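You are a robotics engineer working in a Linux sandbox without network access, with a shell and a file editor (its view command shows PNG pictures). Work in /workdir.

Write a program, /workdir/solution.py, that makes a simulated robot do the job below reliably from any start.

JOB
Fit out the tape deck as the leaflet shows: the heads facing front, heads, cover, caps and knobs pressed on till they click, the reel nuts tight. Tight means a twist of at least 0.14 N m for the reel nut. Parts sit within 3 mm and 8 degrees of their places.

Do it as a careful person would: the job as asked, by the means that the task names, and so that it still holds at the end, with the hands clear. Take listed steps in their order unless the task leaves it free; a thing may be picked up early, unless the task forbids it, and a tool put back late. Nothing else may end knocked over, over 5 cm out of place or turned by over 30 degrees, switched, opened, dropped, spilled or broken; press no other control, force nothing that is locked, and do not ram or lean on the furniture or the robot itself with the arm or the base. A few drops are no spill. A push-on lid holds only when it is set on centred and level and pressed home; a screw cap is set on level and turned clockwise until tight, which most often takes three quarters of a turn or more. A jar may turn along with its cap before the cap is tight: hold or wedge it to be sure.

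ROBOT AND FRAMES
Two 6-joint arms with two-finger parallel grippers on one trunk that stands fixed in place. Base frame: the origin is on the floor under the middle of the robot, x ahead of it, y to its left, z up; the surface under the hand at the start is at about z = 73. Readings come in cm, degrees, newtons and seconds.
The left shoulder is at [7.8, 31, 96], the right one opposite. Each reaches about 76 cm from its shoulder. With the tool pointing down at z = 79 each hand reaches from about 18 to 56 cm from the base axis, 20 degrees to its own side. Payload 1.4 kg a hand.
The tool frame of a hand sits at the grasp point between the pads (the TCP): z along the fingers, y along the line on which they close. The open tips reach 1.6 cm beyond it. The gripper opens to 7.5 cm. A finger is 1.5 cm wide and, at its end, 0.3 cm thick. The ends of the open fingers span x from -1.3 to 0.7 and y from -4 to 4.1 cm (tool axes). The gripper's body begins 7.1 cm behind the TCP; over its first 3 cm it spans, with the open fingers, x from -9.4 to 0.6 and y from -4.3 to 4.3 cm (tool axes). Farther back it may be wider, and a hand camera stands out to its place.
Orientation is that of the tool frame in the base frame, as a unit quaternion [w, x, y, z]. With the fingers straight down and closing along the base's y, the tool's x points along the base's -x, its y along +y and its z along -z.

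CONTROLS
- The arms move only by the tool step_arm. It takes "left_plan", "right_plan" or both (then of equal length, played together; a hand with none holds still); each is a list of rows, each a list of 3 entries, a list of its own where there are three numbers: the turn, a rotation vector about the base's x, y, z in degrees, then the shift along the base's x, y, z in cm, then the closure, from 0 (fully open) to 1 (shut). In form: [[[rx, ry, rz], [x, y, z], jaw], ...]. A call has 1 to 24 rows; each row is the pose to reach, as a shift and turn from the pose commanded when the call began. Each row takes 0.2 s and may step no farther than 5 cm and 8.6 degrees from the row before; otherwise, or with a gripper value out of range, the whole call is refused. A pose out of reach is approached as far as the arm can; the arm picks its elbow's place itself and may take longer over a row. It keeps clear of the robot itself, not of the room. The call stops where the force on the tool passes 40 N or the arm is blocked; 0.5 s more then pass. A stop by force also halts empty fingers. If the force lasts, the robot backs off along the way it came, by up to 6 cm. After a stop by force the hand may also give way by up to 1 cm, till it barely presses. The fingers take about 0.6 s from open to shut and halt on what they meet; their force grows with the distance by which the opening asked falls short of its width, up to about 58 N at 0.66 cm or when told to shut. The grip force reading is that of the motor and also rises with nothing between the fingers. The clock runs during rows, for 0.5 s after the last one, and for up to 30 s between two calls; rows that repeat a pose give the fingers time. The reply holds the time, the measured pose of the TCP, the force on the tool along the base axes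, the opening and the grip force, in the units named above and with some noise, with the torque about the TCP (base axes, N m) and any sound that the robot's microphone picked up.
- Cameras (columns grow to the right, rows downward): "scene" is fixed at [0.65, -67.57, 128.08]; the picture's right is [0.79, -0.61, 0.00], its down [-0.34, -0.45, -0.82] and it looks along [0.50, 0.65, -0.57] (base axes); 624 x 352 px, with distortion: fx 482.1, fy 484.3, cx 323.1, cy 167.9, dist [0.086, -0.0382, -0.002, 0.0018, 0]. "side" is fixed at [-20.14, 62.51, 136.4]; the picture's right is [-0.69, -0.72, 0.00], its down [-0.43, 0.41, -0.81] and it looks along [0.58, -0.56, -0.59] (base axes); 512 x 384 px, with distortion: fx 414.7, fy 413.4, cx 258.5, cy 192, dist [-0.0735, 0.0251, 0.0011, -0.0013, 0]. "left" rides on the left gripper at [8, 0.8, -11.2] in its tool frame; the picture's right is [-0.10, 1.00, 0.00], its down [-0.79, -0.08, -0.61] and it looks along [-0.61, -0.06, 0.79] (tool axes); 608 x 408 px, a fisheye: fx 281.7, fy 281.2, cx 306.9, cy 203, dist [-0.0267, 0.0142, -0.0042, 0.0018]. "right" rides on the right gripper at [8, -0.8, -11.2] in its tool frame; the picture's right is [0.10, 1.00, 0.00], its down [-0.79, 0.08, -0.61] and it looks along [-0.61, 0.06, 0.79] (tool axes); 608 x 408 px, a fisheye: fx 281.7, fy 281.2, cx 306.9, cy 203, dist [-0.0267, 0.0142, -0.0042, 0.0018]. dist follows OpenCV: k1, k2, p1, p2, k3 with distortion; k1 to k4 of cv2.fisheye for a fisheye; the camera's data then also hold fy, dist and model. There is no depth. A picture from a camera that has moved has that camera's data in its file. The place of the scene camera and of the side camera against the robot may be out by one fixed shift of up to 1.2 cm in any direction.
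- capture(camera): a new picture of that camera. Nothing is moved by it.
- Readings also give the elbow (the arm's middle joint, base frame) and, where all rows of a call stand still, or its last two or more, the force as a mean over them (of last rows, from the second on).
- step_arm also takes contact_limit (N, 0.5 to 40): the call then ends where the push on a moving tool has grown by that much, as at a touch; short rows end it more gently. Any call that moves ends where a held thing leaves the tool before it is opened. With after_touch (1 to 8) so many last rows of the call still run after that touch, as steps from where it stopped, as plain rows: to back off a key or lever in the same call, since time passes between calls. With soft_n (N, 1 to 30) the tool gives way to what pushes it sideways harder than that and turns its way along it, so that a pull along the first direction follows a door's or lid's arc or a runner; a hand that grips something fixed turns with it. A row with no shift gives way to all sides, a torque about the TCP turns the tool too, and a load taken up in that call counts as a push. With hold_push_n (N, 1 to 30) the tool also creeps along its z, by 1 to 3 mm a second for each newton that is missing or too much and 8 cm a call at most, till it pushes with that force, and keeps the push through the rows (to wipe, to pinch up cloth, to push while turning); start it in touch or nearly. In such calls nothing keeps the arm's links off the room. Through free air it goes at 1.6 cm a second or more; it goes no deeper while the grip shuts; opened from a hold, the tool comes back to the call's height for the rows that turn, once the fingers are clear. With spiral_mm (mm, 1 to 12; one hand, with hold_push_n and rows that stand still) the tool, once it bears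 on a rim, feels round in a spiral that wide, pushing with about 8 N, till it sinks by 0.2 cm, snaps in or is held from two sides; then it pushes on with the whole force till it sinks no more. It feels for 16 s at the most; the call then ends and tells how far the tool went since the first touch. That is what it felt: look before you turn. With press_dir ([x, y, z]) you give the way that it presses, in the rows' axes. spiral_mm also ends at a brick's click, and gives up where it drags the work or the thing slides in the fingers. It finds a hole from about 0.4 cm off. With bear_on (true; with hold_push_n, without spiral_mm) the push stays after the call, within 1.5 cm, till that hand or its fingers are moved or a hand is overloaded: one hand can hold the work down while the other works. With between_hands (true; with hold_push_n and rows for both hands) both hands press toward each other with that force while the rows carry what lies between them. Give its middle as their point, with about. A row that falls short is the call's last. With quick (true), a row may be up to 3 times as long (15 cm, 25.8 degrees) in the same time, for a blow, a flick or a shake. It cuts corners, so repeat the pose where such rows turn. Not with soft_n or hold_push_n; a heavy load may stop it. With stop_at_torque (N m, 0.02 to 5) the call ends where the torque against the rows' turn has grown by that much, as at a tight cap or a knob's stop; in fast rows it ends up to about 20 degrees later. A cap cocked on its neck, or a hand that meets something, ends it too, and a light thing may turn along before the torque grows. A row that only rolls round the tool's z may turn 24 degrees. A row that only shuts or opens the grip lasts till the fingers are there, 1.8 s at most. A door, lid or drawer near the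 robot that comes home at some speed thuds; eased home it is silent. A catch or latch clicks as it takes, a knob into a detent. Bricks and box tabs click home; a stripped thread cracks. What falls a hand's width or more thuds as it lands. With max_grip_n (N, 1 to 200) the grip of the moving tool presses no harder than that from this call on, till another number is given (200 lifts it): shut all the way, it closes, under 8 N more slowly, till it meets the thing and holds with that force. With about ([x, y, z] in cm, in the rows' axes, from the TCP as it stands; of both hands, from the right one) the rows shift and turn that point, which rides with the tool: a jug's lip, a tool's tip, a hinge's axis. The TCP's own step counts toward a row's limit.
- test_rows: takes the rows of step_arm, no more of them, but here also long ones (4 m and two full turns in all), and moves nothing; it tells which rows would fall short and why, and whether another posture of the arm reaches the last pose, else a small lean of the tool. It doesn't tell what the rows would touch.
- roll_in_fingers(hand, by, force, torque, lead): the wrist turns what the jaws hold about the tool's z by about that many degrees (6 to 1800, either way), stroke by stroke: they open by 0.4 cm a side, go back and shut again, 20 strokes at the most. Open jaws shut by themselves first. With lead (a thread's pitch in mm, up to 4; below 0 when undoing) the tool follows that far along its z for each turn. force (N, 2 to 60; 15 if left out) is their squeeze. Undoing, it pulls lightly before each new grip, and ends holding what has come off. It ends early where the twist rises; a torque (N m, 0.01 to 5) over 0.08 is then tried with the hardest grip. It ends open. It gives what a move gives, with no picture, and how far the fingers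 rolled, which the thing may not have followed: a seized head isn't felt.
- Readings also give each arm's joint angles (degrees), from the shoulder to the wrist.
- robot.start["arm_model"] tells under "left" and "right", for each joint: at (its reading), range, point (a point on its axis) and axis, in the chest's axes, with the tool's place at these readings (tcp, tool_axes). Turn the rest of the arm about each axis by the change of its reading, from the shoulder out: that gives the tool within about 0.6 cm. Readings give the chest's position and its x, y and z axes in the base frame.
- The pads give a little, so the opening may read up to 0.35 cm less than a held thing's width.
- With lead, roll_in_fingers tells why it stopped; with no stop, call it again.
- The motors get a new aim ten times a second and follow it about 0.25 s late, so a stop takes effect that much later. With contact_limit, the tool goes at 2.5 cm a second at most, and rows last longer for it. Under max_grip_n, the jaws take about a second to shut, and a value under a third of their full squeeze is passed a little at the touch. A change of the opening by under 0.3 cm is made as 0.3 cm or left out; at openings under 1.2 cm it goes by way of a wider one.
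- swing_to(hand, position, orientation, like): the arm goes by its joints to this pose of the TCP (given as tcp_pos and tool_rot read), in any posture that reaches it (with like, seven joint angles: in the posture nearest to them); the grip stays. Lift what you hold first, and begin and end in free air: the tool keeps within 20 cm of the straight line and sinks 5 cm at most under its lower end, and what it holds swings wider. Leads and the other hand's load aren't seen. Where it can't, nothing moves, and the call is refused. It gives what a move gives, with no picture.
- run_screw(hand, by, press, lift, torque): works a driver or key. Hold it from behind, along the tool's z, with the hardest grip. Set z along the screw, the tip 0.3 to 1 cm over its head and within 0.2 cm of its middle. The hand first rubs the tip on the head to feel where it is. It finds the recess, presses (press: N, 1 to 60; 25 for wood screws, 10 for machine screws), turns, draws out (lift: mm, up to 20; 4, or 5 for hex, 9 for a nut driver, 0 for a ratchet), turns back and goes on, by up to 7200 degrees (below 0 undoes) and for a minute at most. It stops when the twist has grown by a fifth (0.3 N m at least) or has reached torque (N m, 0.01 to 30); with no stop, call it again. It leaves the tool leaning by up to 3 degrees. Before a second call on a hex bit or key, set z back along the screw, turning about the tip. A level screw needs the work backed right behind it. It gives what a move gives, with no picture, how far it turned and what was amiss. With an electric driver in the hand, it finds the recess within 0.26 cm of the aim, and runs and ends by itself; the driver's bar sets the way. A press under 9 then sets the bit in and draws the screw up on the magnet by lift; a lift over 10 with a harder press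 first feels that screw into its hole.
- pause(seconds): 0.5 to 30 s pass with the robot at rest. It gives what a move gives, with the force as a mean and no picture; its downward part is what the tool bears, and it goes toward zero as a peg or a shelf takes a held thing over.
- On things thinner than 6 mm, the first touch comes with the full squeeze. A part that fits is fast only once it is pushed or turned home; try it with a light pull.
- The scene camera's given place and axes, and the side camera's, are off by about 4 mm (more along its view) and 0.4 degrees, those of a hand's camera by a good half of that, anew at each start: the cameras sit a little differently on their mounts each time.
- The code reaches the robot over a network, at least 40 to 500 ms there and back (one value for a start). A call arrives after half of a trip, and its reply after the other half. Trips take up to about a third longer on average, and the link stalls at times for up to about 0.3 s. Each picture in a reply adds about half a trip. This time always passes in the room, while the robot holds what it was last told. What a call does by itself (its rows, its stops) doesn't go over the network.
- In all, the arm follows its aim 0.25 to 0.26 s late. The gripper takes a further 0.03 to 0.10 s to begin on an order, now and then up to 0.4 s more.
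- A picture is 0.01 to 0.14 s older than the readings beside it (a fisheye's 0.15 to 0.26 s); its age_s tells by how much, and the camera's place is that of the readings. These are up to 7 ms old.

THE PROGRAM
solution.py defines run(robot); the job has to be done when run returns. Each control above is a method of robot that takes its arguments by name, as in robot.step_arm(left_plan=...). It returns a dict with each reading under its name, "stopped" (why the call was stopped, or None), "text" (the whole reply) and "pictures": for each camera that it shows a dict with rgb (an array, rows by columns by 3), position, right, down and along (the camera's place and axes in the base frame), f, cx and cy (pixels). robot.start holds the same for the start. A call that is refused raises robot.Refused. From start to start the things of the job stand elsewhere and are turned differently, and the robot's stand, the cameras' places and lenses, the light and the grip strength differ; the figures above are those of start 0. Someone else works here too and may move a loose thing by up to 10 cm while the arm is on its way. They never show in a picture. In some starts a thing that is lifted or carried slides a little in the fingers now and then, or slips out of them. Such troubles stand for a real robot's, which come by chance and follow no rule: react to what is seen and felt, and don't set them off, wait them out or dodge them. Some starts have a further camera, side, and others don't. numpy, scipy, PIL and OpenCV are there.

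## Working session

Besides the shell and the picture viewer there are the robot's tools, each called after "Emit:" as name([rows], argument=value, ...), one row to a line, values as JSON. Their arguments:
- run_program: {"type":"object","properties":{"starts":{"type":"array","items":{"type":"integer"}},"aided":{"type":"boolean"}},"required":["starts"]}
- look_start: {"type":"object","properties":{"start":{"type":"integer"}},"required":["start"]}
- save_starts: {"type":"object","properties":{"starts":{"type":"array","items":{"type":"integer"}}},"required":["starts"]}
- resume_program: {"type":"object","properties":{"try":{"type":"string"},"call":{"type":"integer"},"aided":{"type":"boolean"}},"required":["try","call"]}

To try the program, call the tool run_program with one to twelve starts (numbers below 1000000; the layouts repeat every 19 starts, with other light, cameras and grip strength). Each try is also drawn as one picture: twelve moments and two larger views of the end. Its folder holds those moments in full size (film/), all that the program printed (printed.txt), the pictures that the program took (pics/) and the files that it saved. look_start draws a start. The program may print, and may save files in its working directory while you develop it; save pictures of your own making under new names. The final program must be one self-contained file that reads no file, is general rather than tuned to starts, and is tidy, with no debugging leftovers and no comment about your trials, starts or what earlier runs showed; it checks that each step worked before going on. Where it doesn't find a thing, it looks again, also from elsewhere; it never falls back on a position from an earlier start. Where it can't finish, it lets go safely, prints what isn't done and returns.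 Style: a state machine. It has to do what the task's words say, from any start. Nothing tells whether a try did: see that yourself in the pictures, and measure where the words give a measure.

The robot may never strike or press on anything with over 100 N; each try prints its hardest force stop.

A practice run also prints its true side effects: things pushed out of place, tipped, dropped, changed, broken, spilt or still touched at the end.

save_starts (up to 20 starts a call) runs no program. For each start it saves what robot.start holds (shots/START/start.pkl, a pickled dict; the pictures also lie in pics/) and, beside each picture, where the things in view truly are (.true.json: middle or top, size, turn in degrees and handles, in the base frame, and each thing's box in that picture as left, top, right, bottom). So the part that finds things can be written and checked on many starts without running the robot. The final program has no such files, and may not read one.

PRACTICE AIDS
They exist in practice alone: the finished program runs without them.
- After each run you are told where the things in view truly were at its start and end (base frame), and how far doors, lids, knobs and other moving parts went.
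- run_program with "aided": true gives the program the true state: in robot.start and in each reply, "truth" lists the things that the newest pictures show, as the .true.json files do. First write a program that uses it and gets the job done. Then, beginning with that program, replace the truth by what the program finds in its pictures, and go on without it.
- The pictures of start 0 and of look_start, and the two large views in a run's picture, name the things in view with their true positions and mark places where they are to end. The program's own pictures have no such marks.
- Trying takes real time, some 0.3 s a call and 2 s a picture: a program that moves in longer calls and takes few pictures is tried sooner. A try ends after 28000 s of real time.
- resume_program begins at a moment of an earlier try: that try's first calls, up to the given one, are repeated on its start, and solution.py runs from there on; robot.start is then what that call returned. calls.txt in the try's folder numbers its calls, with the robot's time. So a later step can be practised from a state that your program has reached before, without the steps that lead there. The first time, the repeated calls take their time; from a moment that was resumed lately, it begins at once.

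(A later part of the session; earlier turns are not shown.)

```bash
cd /workdir && wc -l src/* && cat src/j_job.py
```

```text
    99 src/a_geometry.py
   104 src/b_shapes.py
    72 src/c_kinematics.py
   214 src/d_pictures.py
   203 src/e_scene.py
   257 src/f_calibration.py
   190 src/g_arm.py
   281 src/h_finding.py
   438 src/i_planning.py
   762 src/j_job.py
  2620 total


# ---------------------------------------------------------------------------------------------- the job

CLUTTER = Thing('clutter', Shape(blocks=[(*TABLE_X, *TABLE_Y, 0, 4.5)], step=50), np.eye(4))
SURVEY_PLACES = [(8, -17), (26, -11), (42, -11), (41, 5), (25, 6)]  # for the right half of the table
BEARING_POSES = [((37, 14, 103), -15, 5), ((50, 10, 100), -20, 15), ((31, 20, 100), -25, 5), ((44, 4, 102), -30, 10)]  # for the left arm
THREAD_START, PITCH = 0.78, 0.125  # of a reel nut, above its seat
TIGHTENING = [(20, 0.25), (30, 0.35)]  # grip (N) and torque (N m) to run a nut down, and to make sure of it
NUT_OPENING, STROKE_STEP = 4.4, 7.9  # cm; degrees from row to row
STEEP, FLAT = 22, 69  # degrees from the vertical; a steeper view doesn't tell a height, a flatter one not a distance
MOST_ASKEW, MOST_SLID = 14, 0.85  # degrees and cm by which a part may move in the fingers before it is taken anew
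LEAN, SWEEP_FORCE = (7.5, 3.5, 0), 7  # degrees about x and y, and N, with which a head feels for its slot
MOST_STATES, MOST_SECONDS, MOST_SETBACKS, MOST_ATTEMPTS = 600, 2700, 9, 10


class Trouble(Exception):
    """A step went wrong."""


class Slipped(Trouble):
    """The part has left the fingers."""


class Hopeless(Trouble):
    """There is no use in trying again."""


class State(enum.Enum):
    """Each state is a method of Job, which returns the next."""
    ORIENT = 'orient'
    FIND = 'find'
    CHOOSE = 'choose'
    PLAN = 'plan'
    DRAG = 'drag'
    PICK = 'pick'
    PUT_DOWN = 'put_down'
    ENTER = 'enter'
    PRESS = 'press'
    RELEASE = 'release'
    CHECK = 'check'
    PUSH_HOME = 'push_home'
    TIGHTEN = 'tighten'
    RECOVER = 'recover'
    FINISH = 'finish'


def slant_of(arm, tool, place):
    """How far from the vertical the hand's own camera would look at a place."""
    return angle_between(apply(tool, arm.calibration.mount[:3, 3]) - place, EZ)


class Job:
    def __init__(self, robot):
        self.robot, self.bench = robot, Bench()
        self.bench.arms = [Arm(robot, side, self.bench) for side in ('left', 'right')]
        self.steps, self.seated = leaflet(), []
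        self.hints, self.searches, self.full_reel = [], 0, None
        self.seat = self.part = self.leg = self.pull = self.watcher = self.trouble = None
        self.grip = None  # the pose of the held part in the tool's frame
        self.shunned, self.setbacks, self.tries, self.tight = [], 0, 0, False
        self.attempts, self.dipped, self.grip_fits = 0, [], []  # with the part that is held
        self.state = State.ORIENT

    def run(self):
        for _ in range(MOST_STATES):
            note('==', self.state.name, self.seat and self.seat.name, 't', max(a.reply['time'] for a in self.bench.arms))  # dev
            if self.state is State.FINISH or max(arm.reply['time'] for arm in self.bench.arms) > MOST_SECONDS:
                break
            try:
                self.state = getattr(self, self.state.value)()
            except (Trouble, self.robot.Refused) as trouble:
                note('!! TROUBLE', repr(trouble))  # dev
                self.trouble, self.state = trouble, State.RECOVER
                self.setbacks += 1
                if self.setbacks > MOST_SETBACKS or isinstance(trouble, Hopeless):
                    break
        self.finish()

    # ------------------------------------------------------------------------------------------ moving and looking

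    @property
    def arm(self):
        return self.leg.arm

    def other_than(self, arm):
        return next(other for other in self.bench.arms if other is not arm)

    def loose(self, kind):
        return [p for p in self.bench.parts if p.kind is kind and p not in self.seated]

    def others(self):
        return [t for t in self.bench.things if t is not self.part]

    def held(self):
        return [] if self.grip is None else [Thing(self.part.name, self.part.shape, self.arm.tool @ self.grip)]

    def travel(self, arm, tool):
        """Takes an arm to a pose through free air, with the other one parked unless it holds the part."""
        other = self.other_than(arm)
        if self.grip is None and not other.parked and not arm.parked:
            self.park_both()
        elif self.grip is None or other is not self.arm:
            self.park(other)
        self.swing(arm, tool)

    def park_both(self):
        """Parks the arms in whichever order they get past each other."""
        for arm in self.bench.arms:
            with contextlib.suppress(Trouble, self.robot.Refused):
                self.park(arm)
        for arm in self.bench.arms:
            self.park(arm)

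    def swing(self, arm, tool):
        loaded = self.grip is not None and arm is self.arm
        if not loaded and arm.opening > (1 - arm.closure) * FULL_OPENING + 1:
            arm.play([np.zeros(6)])
        for _ in range(3):
            way = way_to(arm, tool, Thing('load', self.part.shape, self.grip) if loaded else None)
            if way is None:
                raise Trouble(f'the {arm.side} arm has no clear way')
            arm.parked = False
            arrived = arm.swing(way)
            note('   swing', arm.side, len(way), arrived, arm.reply['stopped'], apply(arm.tool, TIP) - apply(tool, TIP))  # dev
            if loaded:
                self.feel_grip()
            if arrived or arm.miss(tool, TIP) < 1.5:
                return
            if not arm.stretched:
                break
        raise Trouble(f'the {arm.side} arm was stopped on its way')

    def park(self, arm):
        if not arm.parked:
            self.swing(arm, arm.calibration.base() @ pose((27, 38 * arm.hand_side, 97), hand_axes(0, 0)))
            arm.parked = True
        if arm is self.watcher:
            self.watcher = None

    def shift(self, arm, way, **options):
        tool = arm.tool
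        return arm.move(*[pose(step) @ tool for step in way], **options)

    def view_of(self, place, distance, unlike=(), slant=20):
        """A list with a view of a place by the nearer of the arms that can get one; empty if neither can."""
        for arm in sorted(self.bench.arms, key=lambda a: length(a.foot - place) + 8 * a.parked):
            tool = viewpoint(arm, place, distance, [view.eye for view in unlike], slant=slant)
            if tool is not None:
                arm.set_opening(FULL_OPENING)
                self.travel(arm, tool)
                return [arm.look()]
        return []

    def two_views(self, place, distance):
        views = self.view_of(place, distance)
        return views + self.view_of(place, distance, views)

    def feel_grip(self):
        if self.arm.opening < 0.9 * self.leg.grasp.width - 0.45:
            raise Slipped(f'the {self.part.name} slipped out of the fingers')

    def lose(self, part, place):
        """Forgets where a part is, and notes where to look for it first."""
        stand = stand_under(part)
        self.bench.parts = [t for t in self.bench.parts if t is not part and not (stand and t.shape is stand.shape and overlap(t, stand) > 0.3)]
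        self.hints.append(np.r_[np.clip(place[:2], (-44, -15), (44, 14)), floor_heights(place, self.bench.things) + 1])

    # ------------------------------------------------------------------------------------------ finding

    def orient(self):
        """Each arm finds the deck, and so itself."""
        for arm in self.bench.arms:
            arm.calibration.restart(np.eye(4))
            arm.move(pose((27, 38 * arm.hand_side, 97), hand_axes(0, 0)))
            arm.parked = True
        for arm in self.bench.arms:
            for place, direction, tilt in BEARING_POSES:
                arm.calibration.restart(np.eye(4))
                arm.move(pose(np.multiply(place, (1, arm.hand_side, 1)), hand_axes(direction * arm.hand_side, tilt)))
                if arm.find_bearings():
                    break
            else:
                print('The tape deck was not found.')
                return State.FINISH
            arm.look()
            if arm is self.bench.arms[0]:
                arm.move(arm.calibration.base() @ pose((27, 38 * arm.hand_side, 97), hand_axes(0, 0)))
            else:
                arm.parked = False
        return State.FIND

    def missing(self):
        return [kind for kind in KINDS if kind is not HOLDERS and lacking(kind, self.bench.parts) > 0]

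    def find(self):
        """Looks for the parts that aren't known: where they were lost, then all over the table, then again from elsewhere."""
        self.bench.unseen, views, self.searches = [CLUTTER], [], self.searches + 1
        while self.hints:
            views += self.two_views(self.hints.pop(), 25)
        self.identify(views)
        for again in range(2):
            for side in (1, -1):
                if self.missing():
                    places = [np.array([side * x, y, 1.0]) for x, y in SURVEY_PLACES] + [np.array([side * 8, 0, 6.0])] * bool(self.leg)
                    views += [v for place in places for v in self.view_of(place, 24, views if again else ())]
                    self.identify(views if self.leg or side < 0 else [])
        self.bench.unseen = []
        return State.CHOOSE

    def identify(self, views):
        """Finds the missing parts in some views, with a closer look at those that don't show plainly."""
        if not views:
            return
        known = self.bench.things
        survey = Survey([view for view in views if view.trusted], known)
        doubtful = [part for kinds in LOOK_ALIKES for part in survey.find(kinds)]
        note('   found', [(p.name, p.centre, p.sight, round(angle_between(p.pose[:3, 2], EZ))) for p in survey.things if p not in self.bench.things and p.sight])  # dev
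        note('   doubtful', [(p.name, p.centre, p.sight, round(angle_between(p.pose[:3, 2], EZ))) for p in doubtful])  # dev
        self.bench.parts, self.bench.unseen, unsure = survey.things[1:], [], []
        for part in surest(doubtful):
            outdone = sum(p.kind is part.kind and p.sight > part.sight + 0.12 for p in unsure) >= lacking(part.kind, self.bench.parts)
            if part.kind is not HOLDERS and not outdone and not clashes(part, self.bench.things) and sum(p.kind is part.kind for p in unsure) < 3:
                close = self.two_views(part.centre, 17)
                views += close
                alike = next(kinds for kinds in LOOK_ALIKES if part.kind in kinds)
                part = surest(fit_at(kind, part.centre, close, self.bench.things) for kind in alike)[0]
                note('   closer', part.name, part.sight, part.centre, angle_between(part.pose[:3, 2], EZ))  # dev
                unsure += [] if self.admit(part, part.kind.plain) else [part]
        for part in surest(unsure):
            self.admit(part, (0.72 if self.searches < 2 else 0.6) * part.kind.plain)
        for part in [p for p in self.bench.parts if self.leg and p not in known and p.kind not in (None, HOLDERS) and not stand_under(p)]:
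            part.pose = true_way_up(part, views, [t for t in self.bench.things if t is not part])
            note('   way up', part.name, angle_between(part.pose[:3, 2], EZ))  # dev
        for head in [p for p in self.bench.parts if p.kind in HEADS and not self.leg and not stand_under(p)]:
            around = apply(pose((*head.centre[:2], 0.5)), circle(3.0, 0, 1.5)[:, :3])
            holder = surest(fit_at(HOLDERS, place, views, self.bench.things) for place in around if not head.centre[2] > PLATE_Z)
            note('   holder', [(h.centre, h.sight) for h in holder[:1]])  # dev
            self.bench.parts += [h for h in holder[:1] if h.sight > 0.65 and not clashes(h, [t for t in self.bench.parts if t is not head])]
        for cover in [p for p in self.loose(COVERS) if p not in known and p.pose[2, 2] > 0.9]:
            self.face(cover, views)
        if len(self.loose(REELS)) == 2 and self.full_reel not in self.bench.parts:
            note('   tape', [(r.centre, tape_on(r, views)) for r in self.loose(REELS)])  # dev
            self.full_reel = max(self.loose(REELS), key=lambda reel: tape_on(reel, views))

    def face(self, cover, views):
        """Makes sure which side of the cover is the open one, if need be with more views of it."""
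        things, more = [t for t in self.bench.things if t is not cover], []
        for _ in range(3):
            if abs(wall_seen(cover, views + more, things)) < 0.6:
                more += self.view_of(cover.centre, 22, more, 40)
        note('   wall', wall_seen(cover, views + more, things), len(more))  # dev
        if wall_seen(cover, views + more, things) < 0:
            cover.pose = cover.pose @ pose(0 * EZ, turn(EZ, 180))

    def admit(self, part, least_sight):
        """Takes a part as known if it shows well enough and there is room for it."""
        admitted = part.sight > least_sight and lacking(part.kind, self.bench.parts) > 0 and not clashes(part, self.bench.things)
        self.bench.parts += filter(None, (part, stand_under(part))) if admitted else []
        return admitted

    def choose(self):
        """Takes the next seat in the leaflet's order, and the part for it."""
        open_seats = next(filter(None, ([seat for seat in step if not seat.done] for step in self.steps)), None)
        if not open_seats:
            return State.FINISH
        # A head that has fallen over needs the hand to lie low beside its slot, so it goes in before its neighbours.
        seat = min(open_seats, key=lambda s: not (s.kind in HEADS and any(p.pose[2, 2] < 0.9 for p in self.loose(s.kind))))
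        if seat is not self.seat:
            self.seat, self.shunned, self.setbacks, self.tries, self.tight = seat, [], 0, 0, False
        seats, parts = [s for s in open_seats if s.kind is seat.kind], self.loose(seat.kind)
        if len(parts) < len(seats):
            self.count_try(2, 'was not found')
            return State.FIND
        order = min(itertools.permutations(parts), key=lambda o: sum(length(p.centre - s.pose(self.bench)[:3, 3]) ** 2 for p, s in zip(o, seats)))
        self.part = self.full_reel if len(seats) == 2 and self.full_reel in parts else order[seats.index(seat)]
        return State.PLAN

    def plan(self):
        goal = self.seat.site(self.bench)
        self.pull = pull_for(self.bench, self.part, goal) if self.part.kind is REEL_TABLES and self.tries < 2 else None
        if self.pull is not None:
            return State.DRAG
        legs = plan(self.bench, self.part, site_of(self.part), goal, self.shunned)
        if not legs:
            self.lose(self.part, self.part.centre)
            raise Trouble(f'no way was found to take the {self.part.name}')
        self.leg = legs[0]
        return State.PICK

    # ------------------------------------------------------------------------------------------ taking and putting down
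< truncated lines 304-531 >
...self.attempts > 4) * turn(EZ, 140 * self.attempts) @ EX
        entered = self.sweep(around) if self.part.shape is HEAD else self.peck(around)
        self.feel_grip()
        if not entered and self.part.shape is not HEAD:
            self.sight_held(resting=True)
        return State.PRESS if entered else State.ENTER

    def peck(self, offset):
        """Lowers the part onto its post, rubbing it round a little if it stays on top, and tells whether it went on."""
        arm, entry = self.arm, self.seat.entry
        holes = apply(self.grip, [self.nose + x * EX for x in ((-6, 6) if self.part.kind is COVERS else (0,))])
        arm.move(self.goal(entry + 0.7, offset), pace=0.4)
        for count, height in enumerate((0.4, 0.3, 0.25, 0.25)):
            if not arm.move(self.goal(entry + height, offset)) or count and self.over_seat()[2] > entry + height + 0.4:
                return False
            note('   hover', self.over_seat(), np.degrees(difference(arm.tool, self.goal(0))[3:]))  # dev
            if length((apply(arm.tool, holes) - apply(self.goal(0, offset), holes))[:, :2]).max() < 0.07:
                break
        arm.move(self.goal(entry - 0.8, offset), pace=0.15)
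        note('   peck', self.over_seat(), entry, arm.felt('ft_force'), arm.sounds)  # dev
        if self.over_seat()[2] > entry - 0.4:
            rub = [self.goal(entry - 0.5, offset + (0.18 + 0.012 * k) * turn(EZ, 45 * k) @ EX) for k in range(20)]
            arm.move(*rub, self.goal(entry - 0.8, offset), self.goal(entry - 0.8, offset), steady=True)
            note('   rubbed', self.over_seat(), entry, arm.felt('ft_force'), arm.sounds)  # dev
        return self.over_seat()[2] < entry - 0.4 and length(self.over_seat()[:2]) < 0.5

    def dip(self):
        """The corner of a head's blade that the hand can best hold lowest, as a way in the deck's axes, and the lean for that."""
        arm, things, rated = self.arm, obstacles(self.arm), []
        for x, y, share in itertools.product((-1, 1), (-1, 1), (1.0, 0.75, 0.5)):
            lean = share * np.array([-y, x, 0]) * LEAN
            tools = np.array([self.goal(self.seat.entry, (x * far, y * far, 0), lean) for far in (-0.35, 0.35)])
            gap = min(clearance(arm_balls(arm, q, arm.opening), things) for q in arm.calibration.joints(tools)[0])
            cost = min(strain(arm, tools).max(), 9) + min(tightness(gap), 9 - 9 * gap) + 4 * (1 - share) + self.dipped.count((x, y))
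            rated.append((cost, (x, y), lean))
        note('   dip', *min(rated, key=first))  # dev
        _, way, lean = min(rated, key=first)
        self.dipped.append(way)
        return np.array([*way, 0]), lean

    def sweep(self, offset):
        """Draws a corner of a head's blade across its slot and along it, rights the head, and tells whether the slot has caught it."""
        arm, entry = self.arm, self.seat.entry
        (way, lean), place = self.dip(), np.array([-0.45, -0.35, 0])
        start = self.goal(entry + 0.4, offset + way * place, lean)
        arm.move(start, pace=0.5)
        arm.settle(start, 0.12, 2, apply(self.grip, self.nose))
        note('   start', self.over_seat())  # dev
        landing = [self.pressing(self.goal(entry, offset + way * place, lean), SWEEP_FORCE)]
        for axis in (1, 0):
            for beyond in (0.8, 1.15, 1.5):  # friction holds the hand back by an unknown way
                place[axis] = beyond
                aim = self.pressing(self.goal(entry, offset + way * place, lean), SWEEP_FORCE)
                free, landing = arm.move(*landing, aim, pace=0.07, steady=not landing), []
                note('   swept', axis, beyond, way * (self.over_seat() - offset), self.over_seat()[2], arm.felt('ft_force'), arm.reply['stopped'])  # dev
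                come = (way * (self.over_seat() - offset))[axis]
                if not free or come > 0.6:
                    return False
                if come > -0.13:
                    break
            place[axis] -= 0.1
        righted = self.pressing(self.goal(entry, offset + 0.4 * way), SWEEP_FORCE)
        arm.move(righted, self.pressing(self.goal(entry - 0.3, offset), 9), pace=0.2, steady=True)
        note('   righted', self.over_seat(), np.degrees(difference(arm.tool, self.goal(0))[3:]), arm.felt('ft_force'), arm.sounds)  # dev
        return 'snap' in arm.sounds or length((self.over_seat() - offset)[:2]) < 0.35 and self.over_seat()[2] < entry - 0.18

    def pressing(self, tool, force):
        return self.arm.pressing(tool, apply(tool @ self.grip, self.nose), -force * EZ)

    def press(self):
        """Lowers the part to its seat and, if it is one that clicks, presses till it does."""
        arm, seat = self.arm, self.seat
        lowest = THREAD_START - 0.25 if seat.kind is NUTS else self.leg.end.pose[2, 3] - seat.pose(self.bench)[2, 3] if seat.kind is REELS else -0.05
        if 'snap' not in arm.sounds and self.part.shape is not HEAD:
            arm.move(self.goal(lowest), pace=0.25, steady=True)
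            note('   lowered', self.over_seat(), arm.felt('ft_force'), arm.sounds)  # dev
        for force in (14, 22, 30) if seat.clicks else ():
            if 'snap' not in arm.sounds:
                if length(self.over_seat()[:2]) > 0.7:
                    return State.ENTER
                arm.move(self.pressing(self.goal(0), force), pace=0.15, steady=True)
                note('   press', force, self.over_seat(), np.degrees(difference(arm.tool, self.goal(0))[3:]), arm.felt('ft_force'), arm.sounds, arm.reply['stopped'])  # dev
        if self.part.shape is HEAD and 'snap' not in arm.sounds:
            return State.ENTER
        if seat.clicks and not arm.reply['stopped']:
            arm.move(self.goal(0), pace=0.4, steady=True)
        return State.RELEASE

    def release(self):
        self.let_go(self.leg.end)
        return State.CHECK

    def count_try(self, most, complaint):
        self.tries += 1
        if self.tries > most:
            raise Hopeless(f'the {self.seat.name} {complaint}')

    def height_over_seat(self, most):
        """How high above its seat the part is, or None if it isn't there. If not there or higher than a most, it is looked at twice."""
        part, place, things, views = self.part, self.seat.pose(self.bench)[:3, 3], self.others(), []
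        for again in (False, True):
            from_here = not again and STEEP < slant_of(self.arm, self.arm.tool, place + part.shape.high[2] * EZ) < FLAT
            views += [self.arm.look()] if from_here else self.view_of(place, 18 + part.shape.radius, views, 40)
            seat, shifts = self.seat.pose(self.bench), np.outer(spread(-0.1, self.seat.entry + 0.2, 0.05), EZ)
            at = pose(shifts[np.argmax(support(part.shape, seat, views, things, shifts, 0.7))]) @ seat
            part.pose = refine(part.shape, at, views, freedom_of(np.diag([0.02, 0.02, 0.3]), np.diag([1.5, 1.5, 0.0])), things)
            height, seen = part.pose[2, 3] - seat[2, 3], sight(part.kind, part.pose, views, things) > 0.45 * part.kind.plain
            note('   height', part.pose[:3, 3] - seat[:3, 3], np.degrees(difference(part.pose, seat)[3:]), sight(part.kind, part.pose, views, things))  # dev
            if seen and height < most:
                break
        return height if seen else None

    def check(self):
        """Sees whether the part has stayed in its place and is all the way down."""
        seat = self.seat
        running = seat.kind is NUTS and not self.tight
        height = self.height_over_seat(THREAD_START + 0.2 if running else 0.19)
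        if height is None or height > seat.entry - 0.15:
            self.lose(self.part, seat.pose(self.bench)[:3, 3])
            raise Trouble(f'the {self.part.name} has not stayed in its place')
        if running or height > 0.19 or seat.clicks and 'snap' not in self.arm.sounds:
            return State.TIGHTEN if seat.kind is NUTS else State.PUSH_HOME
        return self.accept()

    def accept(self):
        self.part.pose, self.seat.done = self.seat.pose(self.bench), True
        self.seated.append(self.part)
        return State.CHOOSE

    def hover_over(self, arm, point, pull=0 * EX):
        """Brings the shut fingers over a point of the part's top, and returns the tool's pose that touches it."""
        tool = touch_pose(arm, self.part, point, pull)
        if tool is None:
            raise Trouble(f'the top of the {self.part.name} is out of reach')
        arm.open_to(0, max_grip_n=10)
        self.travel(arm, pose(RISE * EZ) @ tool)
        return tool

    def push_home(self):
        """Pushes with the shut fingers on a part that is in its place but not all the way down."""
        arm, part = self.arm, self.part
        self.count_try(4, 'would not go all the way down')
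        beside_post = 0 if self.seat.clicks else min(0.75 * part.shape.high[0], 1.2)
        point = part.pose[:3, 3] + part.shape.high[2] * EZ + beside_post * unit((arm.foot - part.centre) * (1, 1, 0))
        tool, travel = self.hover_over(arm, point), part.pose[2, 3] - self.seat.pose(self.bench)[2, 3]
        arm.look()
        arm.move(pose(0.4 * EZ) @ tool, pace=0.4)
        arm.move(pose(-travel * EZ) @ tool, arm.pressing(pose(-travel * EZ) @ tool, point, -(18 + 3 * self.tries if self.seat.clicks else 6) * EZ), pace=0.15)
        note('   pushed', apply(arm.tool, LOWEST_CORNERS[0]) - point, arm.felt('ft_force'), arm.sounds)  # dev
        arm.move(pose(RISE * EZ) @ tool, pace=0.4, steady=True)
        arm.open_to(FULL_OPENING)
        return State.CHECK

    # ------------------------------------------------------------------------------------------ the nuts

    def strokes(self, arm):
        """Arcs of tool poses along which an arm can turn the nut clockwise, each with its merit: long, and with the elbow well bent."""
        axis, things = self.seat.pose(self.bench)[:3, 3], obstacles(arm, self.part)
        directions = heading(axis - arm.foot) - STROKE_STEP * np.arange(-20, 21)
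        for tilt in range(0, 61, 10):
            tools = np.array([pose(axis + 1.1 * EZ, hand_axes(d, tilt)) @ pose(-np.array(BITES[tilt > 20][0])) for d in directions])
            costs, angles = np.maximum(strain(arm, tools), strain(arm, pose(2.5 * EZ) @ tools)), arm.calibration.joints(tools)[0]
            free = np.array([cost < 2.0 and clearance(arm_balls(arm, q, NUT_OPENING), things) > 0.2 for cost, q in zip(costs, angles)])
            for least_bend, worth in ((60, 1.0), (50, 0.6), (0, 0.3)):
                fine = free & (angles[:, 2] > least_bend * DEGREE)
                for run in [list(run) for ok, run in itertools.groupby(range(len(tools)), fine.__getitem__) if ok]:
                    run = run[max(0, (len(run) - MOST_ROWS) // 2):][:MOST_ROWS]
                    yield worth * (len(run) - 3) * (1 - tilt / 150) * (1 if arm is self.arm else 0.7), arm, tools[run]

    def tighten(self):
        """Turns the nut with the fingers, stroke by stroke, for some turns or till it has twice stopped the hand."""
        self.count_try(9, 'would not get tight')
        merit, arm, arc = max((stroke for arm in self.bench.arms for stroke in self.strokes(arm)), key=first, default=(0, None, None))
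        if merit <= 0:
            raise Hopeless(f'the {self.seat.name} cannot be turned')
        note('   arc', arm.side, merit, len(arc), angle_between(arc[0, :3, 2], -EZ), np.degrees(arm.calibration.joints(arc)[0][:, 2].min()))  # dev
        height, begin, stops, turned = self.part.pose[2, 3] - self.seat.pose(self.bench)[2, 3], 0, 0, 0.0

        def at(step):
            return pose(max(0.0, height - PITCH * turned / 360) * EZ) @ arc[step]

        arm.set_opening(NUT_OPENING)
        self.travel(arm, pose(2.5 * EZ) @ at(0))
        arm.look()
        arm.move(at(0), pace=0.3)
        arm.settle(at(0), 0.15, 2)
        while True:
            steps = range(begin + 1, min(len(arc), begin + 9) if stops else len(arc))
            grip, torque = TIGHTENING[stops]
            pace = 0.55 if stops or height - PITCH * turned / 360 > THREAD_START - 0.12 else 1.06
            arm.set_opening(0)
            arm.move(*map(at, steps), pace=pace, steady=True, wait=True, max_grip_n=grip, stop_at_torque=torque)
            reached = int(np.argmax(arc[:, :3, 1] @ arm.tool[:3, 1]))
            note('   turned', (reached - begin) * STROKE_STEP, len(steps) * STROKE_STEP, arm.opening, arm.felt('wrist_torque'), arm.felt('ft_force'), apply(arm.tool, TIP) - apply(at(reached), TIP), arm.reply['stopped'], arm.sounds)  # dev
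            gripped = 2.4 < arm.opening < 3.2
            stops = stops + 1 if gripped and 'torque' in (arm.reply['stopped'] or '') else 0
            turned += STROKE_STEP * max(reached - begin, 3)
            if stops == 2 or turned > 3.3 * 360 or not gripped:
                break
            begin = max(0, reached - 6) if stops else 0
            arm.set_opening(NUT_OPENING)
            arm.move(*map(at, range(reached, begin - 1, -1)[reached > 0:]), pace=pace, steady=not arm.reply['stopped'], wait=True)
        self.tight = stops == 2
        arm.open_to(NUT_OPENING)
        self.shift(arm, [RISE * EZ], pace=0.5)
        return State.CHECK

    # ------------------------------------------------------------------------------------------ setbacks and the end

    def recover(self):
        """Gets the hand clear, puts back what it holds, and starts the seat over."""
        if self.grip is not None:
            self.shift(self.arm, [2 * EZ], pace=0.4)
            if isinstance(self.trouble, Slipped):
                self.lose(self.part, (self.arm.tool @ self.grip)[:3, 3])
                self.grip = None
            else:
                self.attempts = 0
                return State.ENTER if self.part.kind is REELS else self.put_down(self.leg.start)
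        for arm in self.bench.arms:
            if arm.closure == 1 and arm.opening > 1:
                arm.open_to(arm.opening + 1.5)
            if not arm.parked:
                self.shift(arm, [2 * EZ], pace=0.5)
        placed = self.part in self.bench.parts and length((self.part.pose - self.seat.pose(self.bench))[:2, 3]) < 0.6
        return State.CHECK if placed and not self.seat.done else State.FIND

    def finish(self):
        """Lets go, takes the hands clear and tells what isn't done."""
        with contextlib.suppress(Trouble, self.robot.Refused):
            if self.grip is not None:
                self.put_down(self.leg.start)
        with contextlib.suppress(Trouble, self.robot.Refused):
            if self.bench.deck:
                self.park_both()
        undone = [seat.name for step in self.steps for seat in step if not seat.done]
        if undone:
            print(f'Not done: {", ".join(undone)}.', f'The last trouble: {self.trouble}.' if self.trouble else '')
        else:
            print('The tape deck is fitted out.')


def run(robot):
    Job(robot).run()
```

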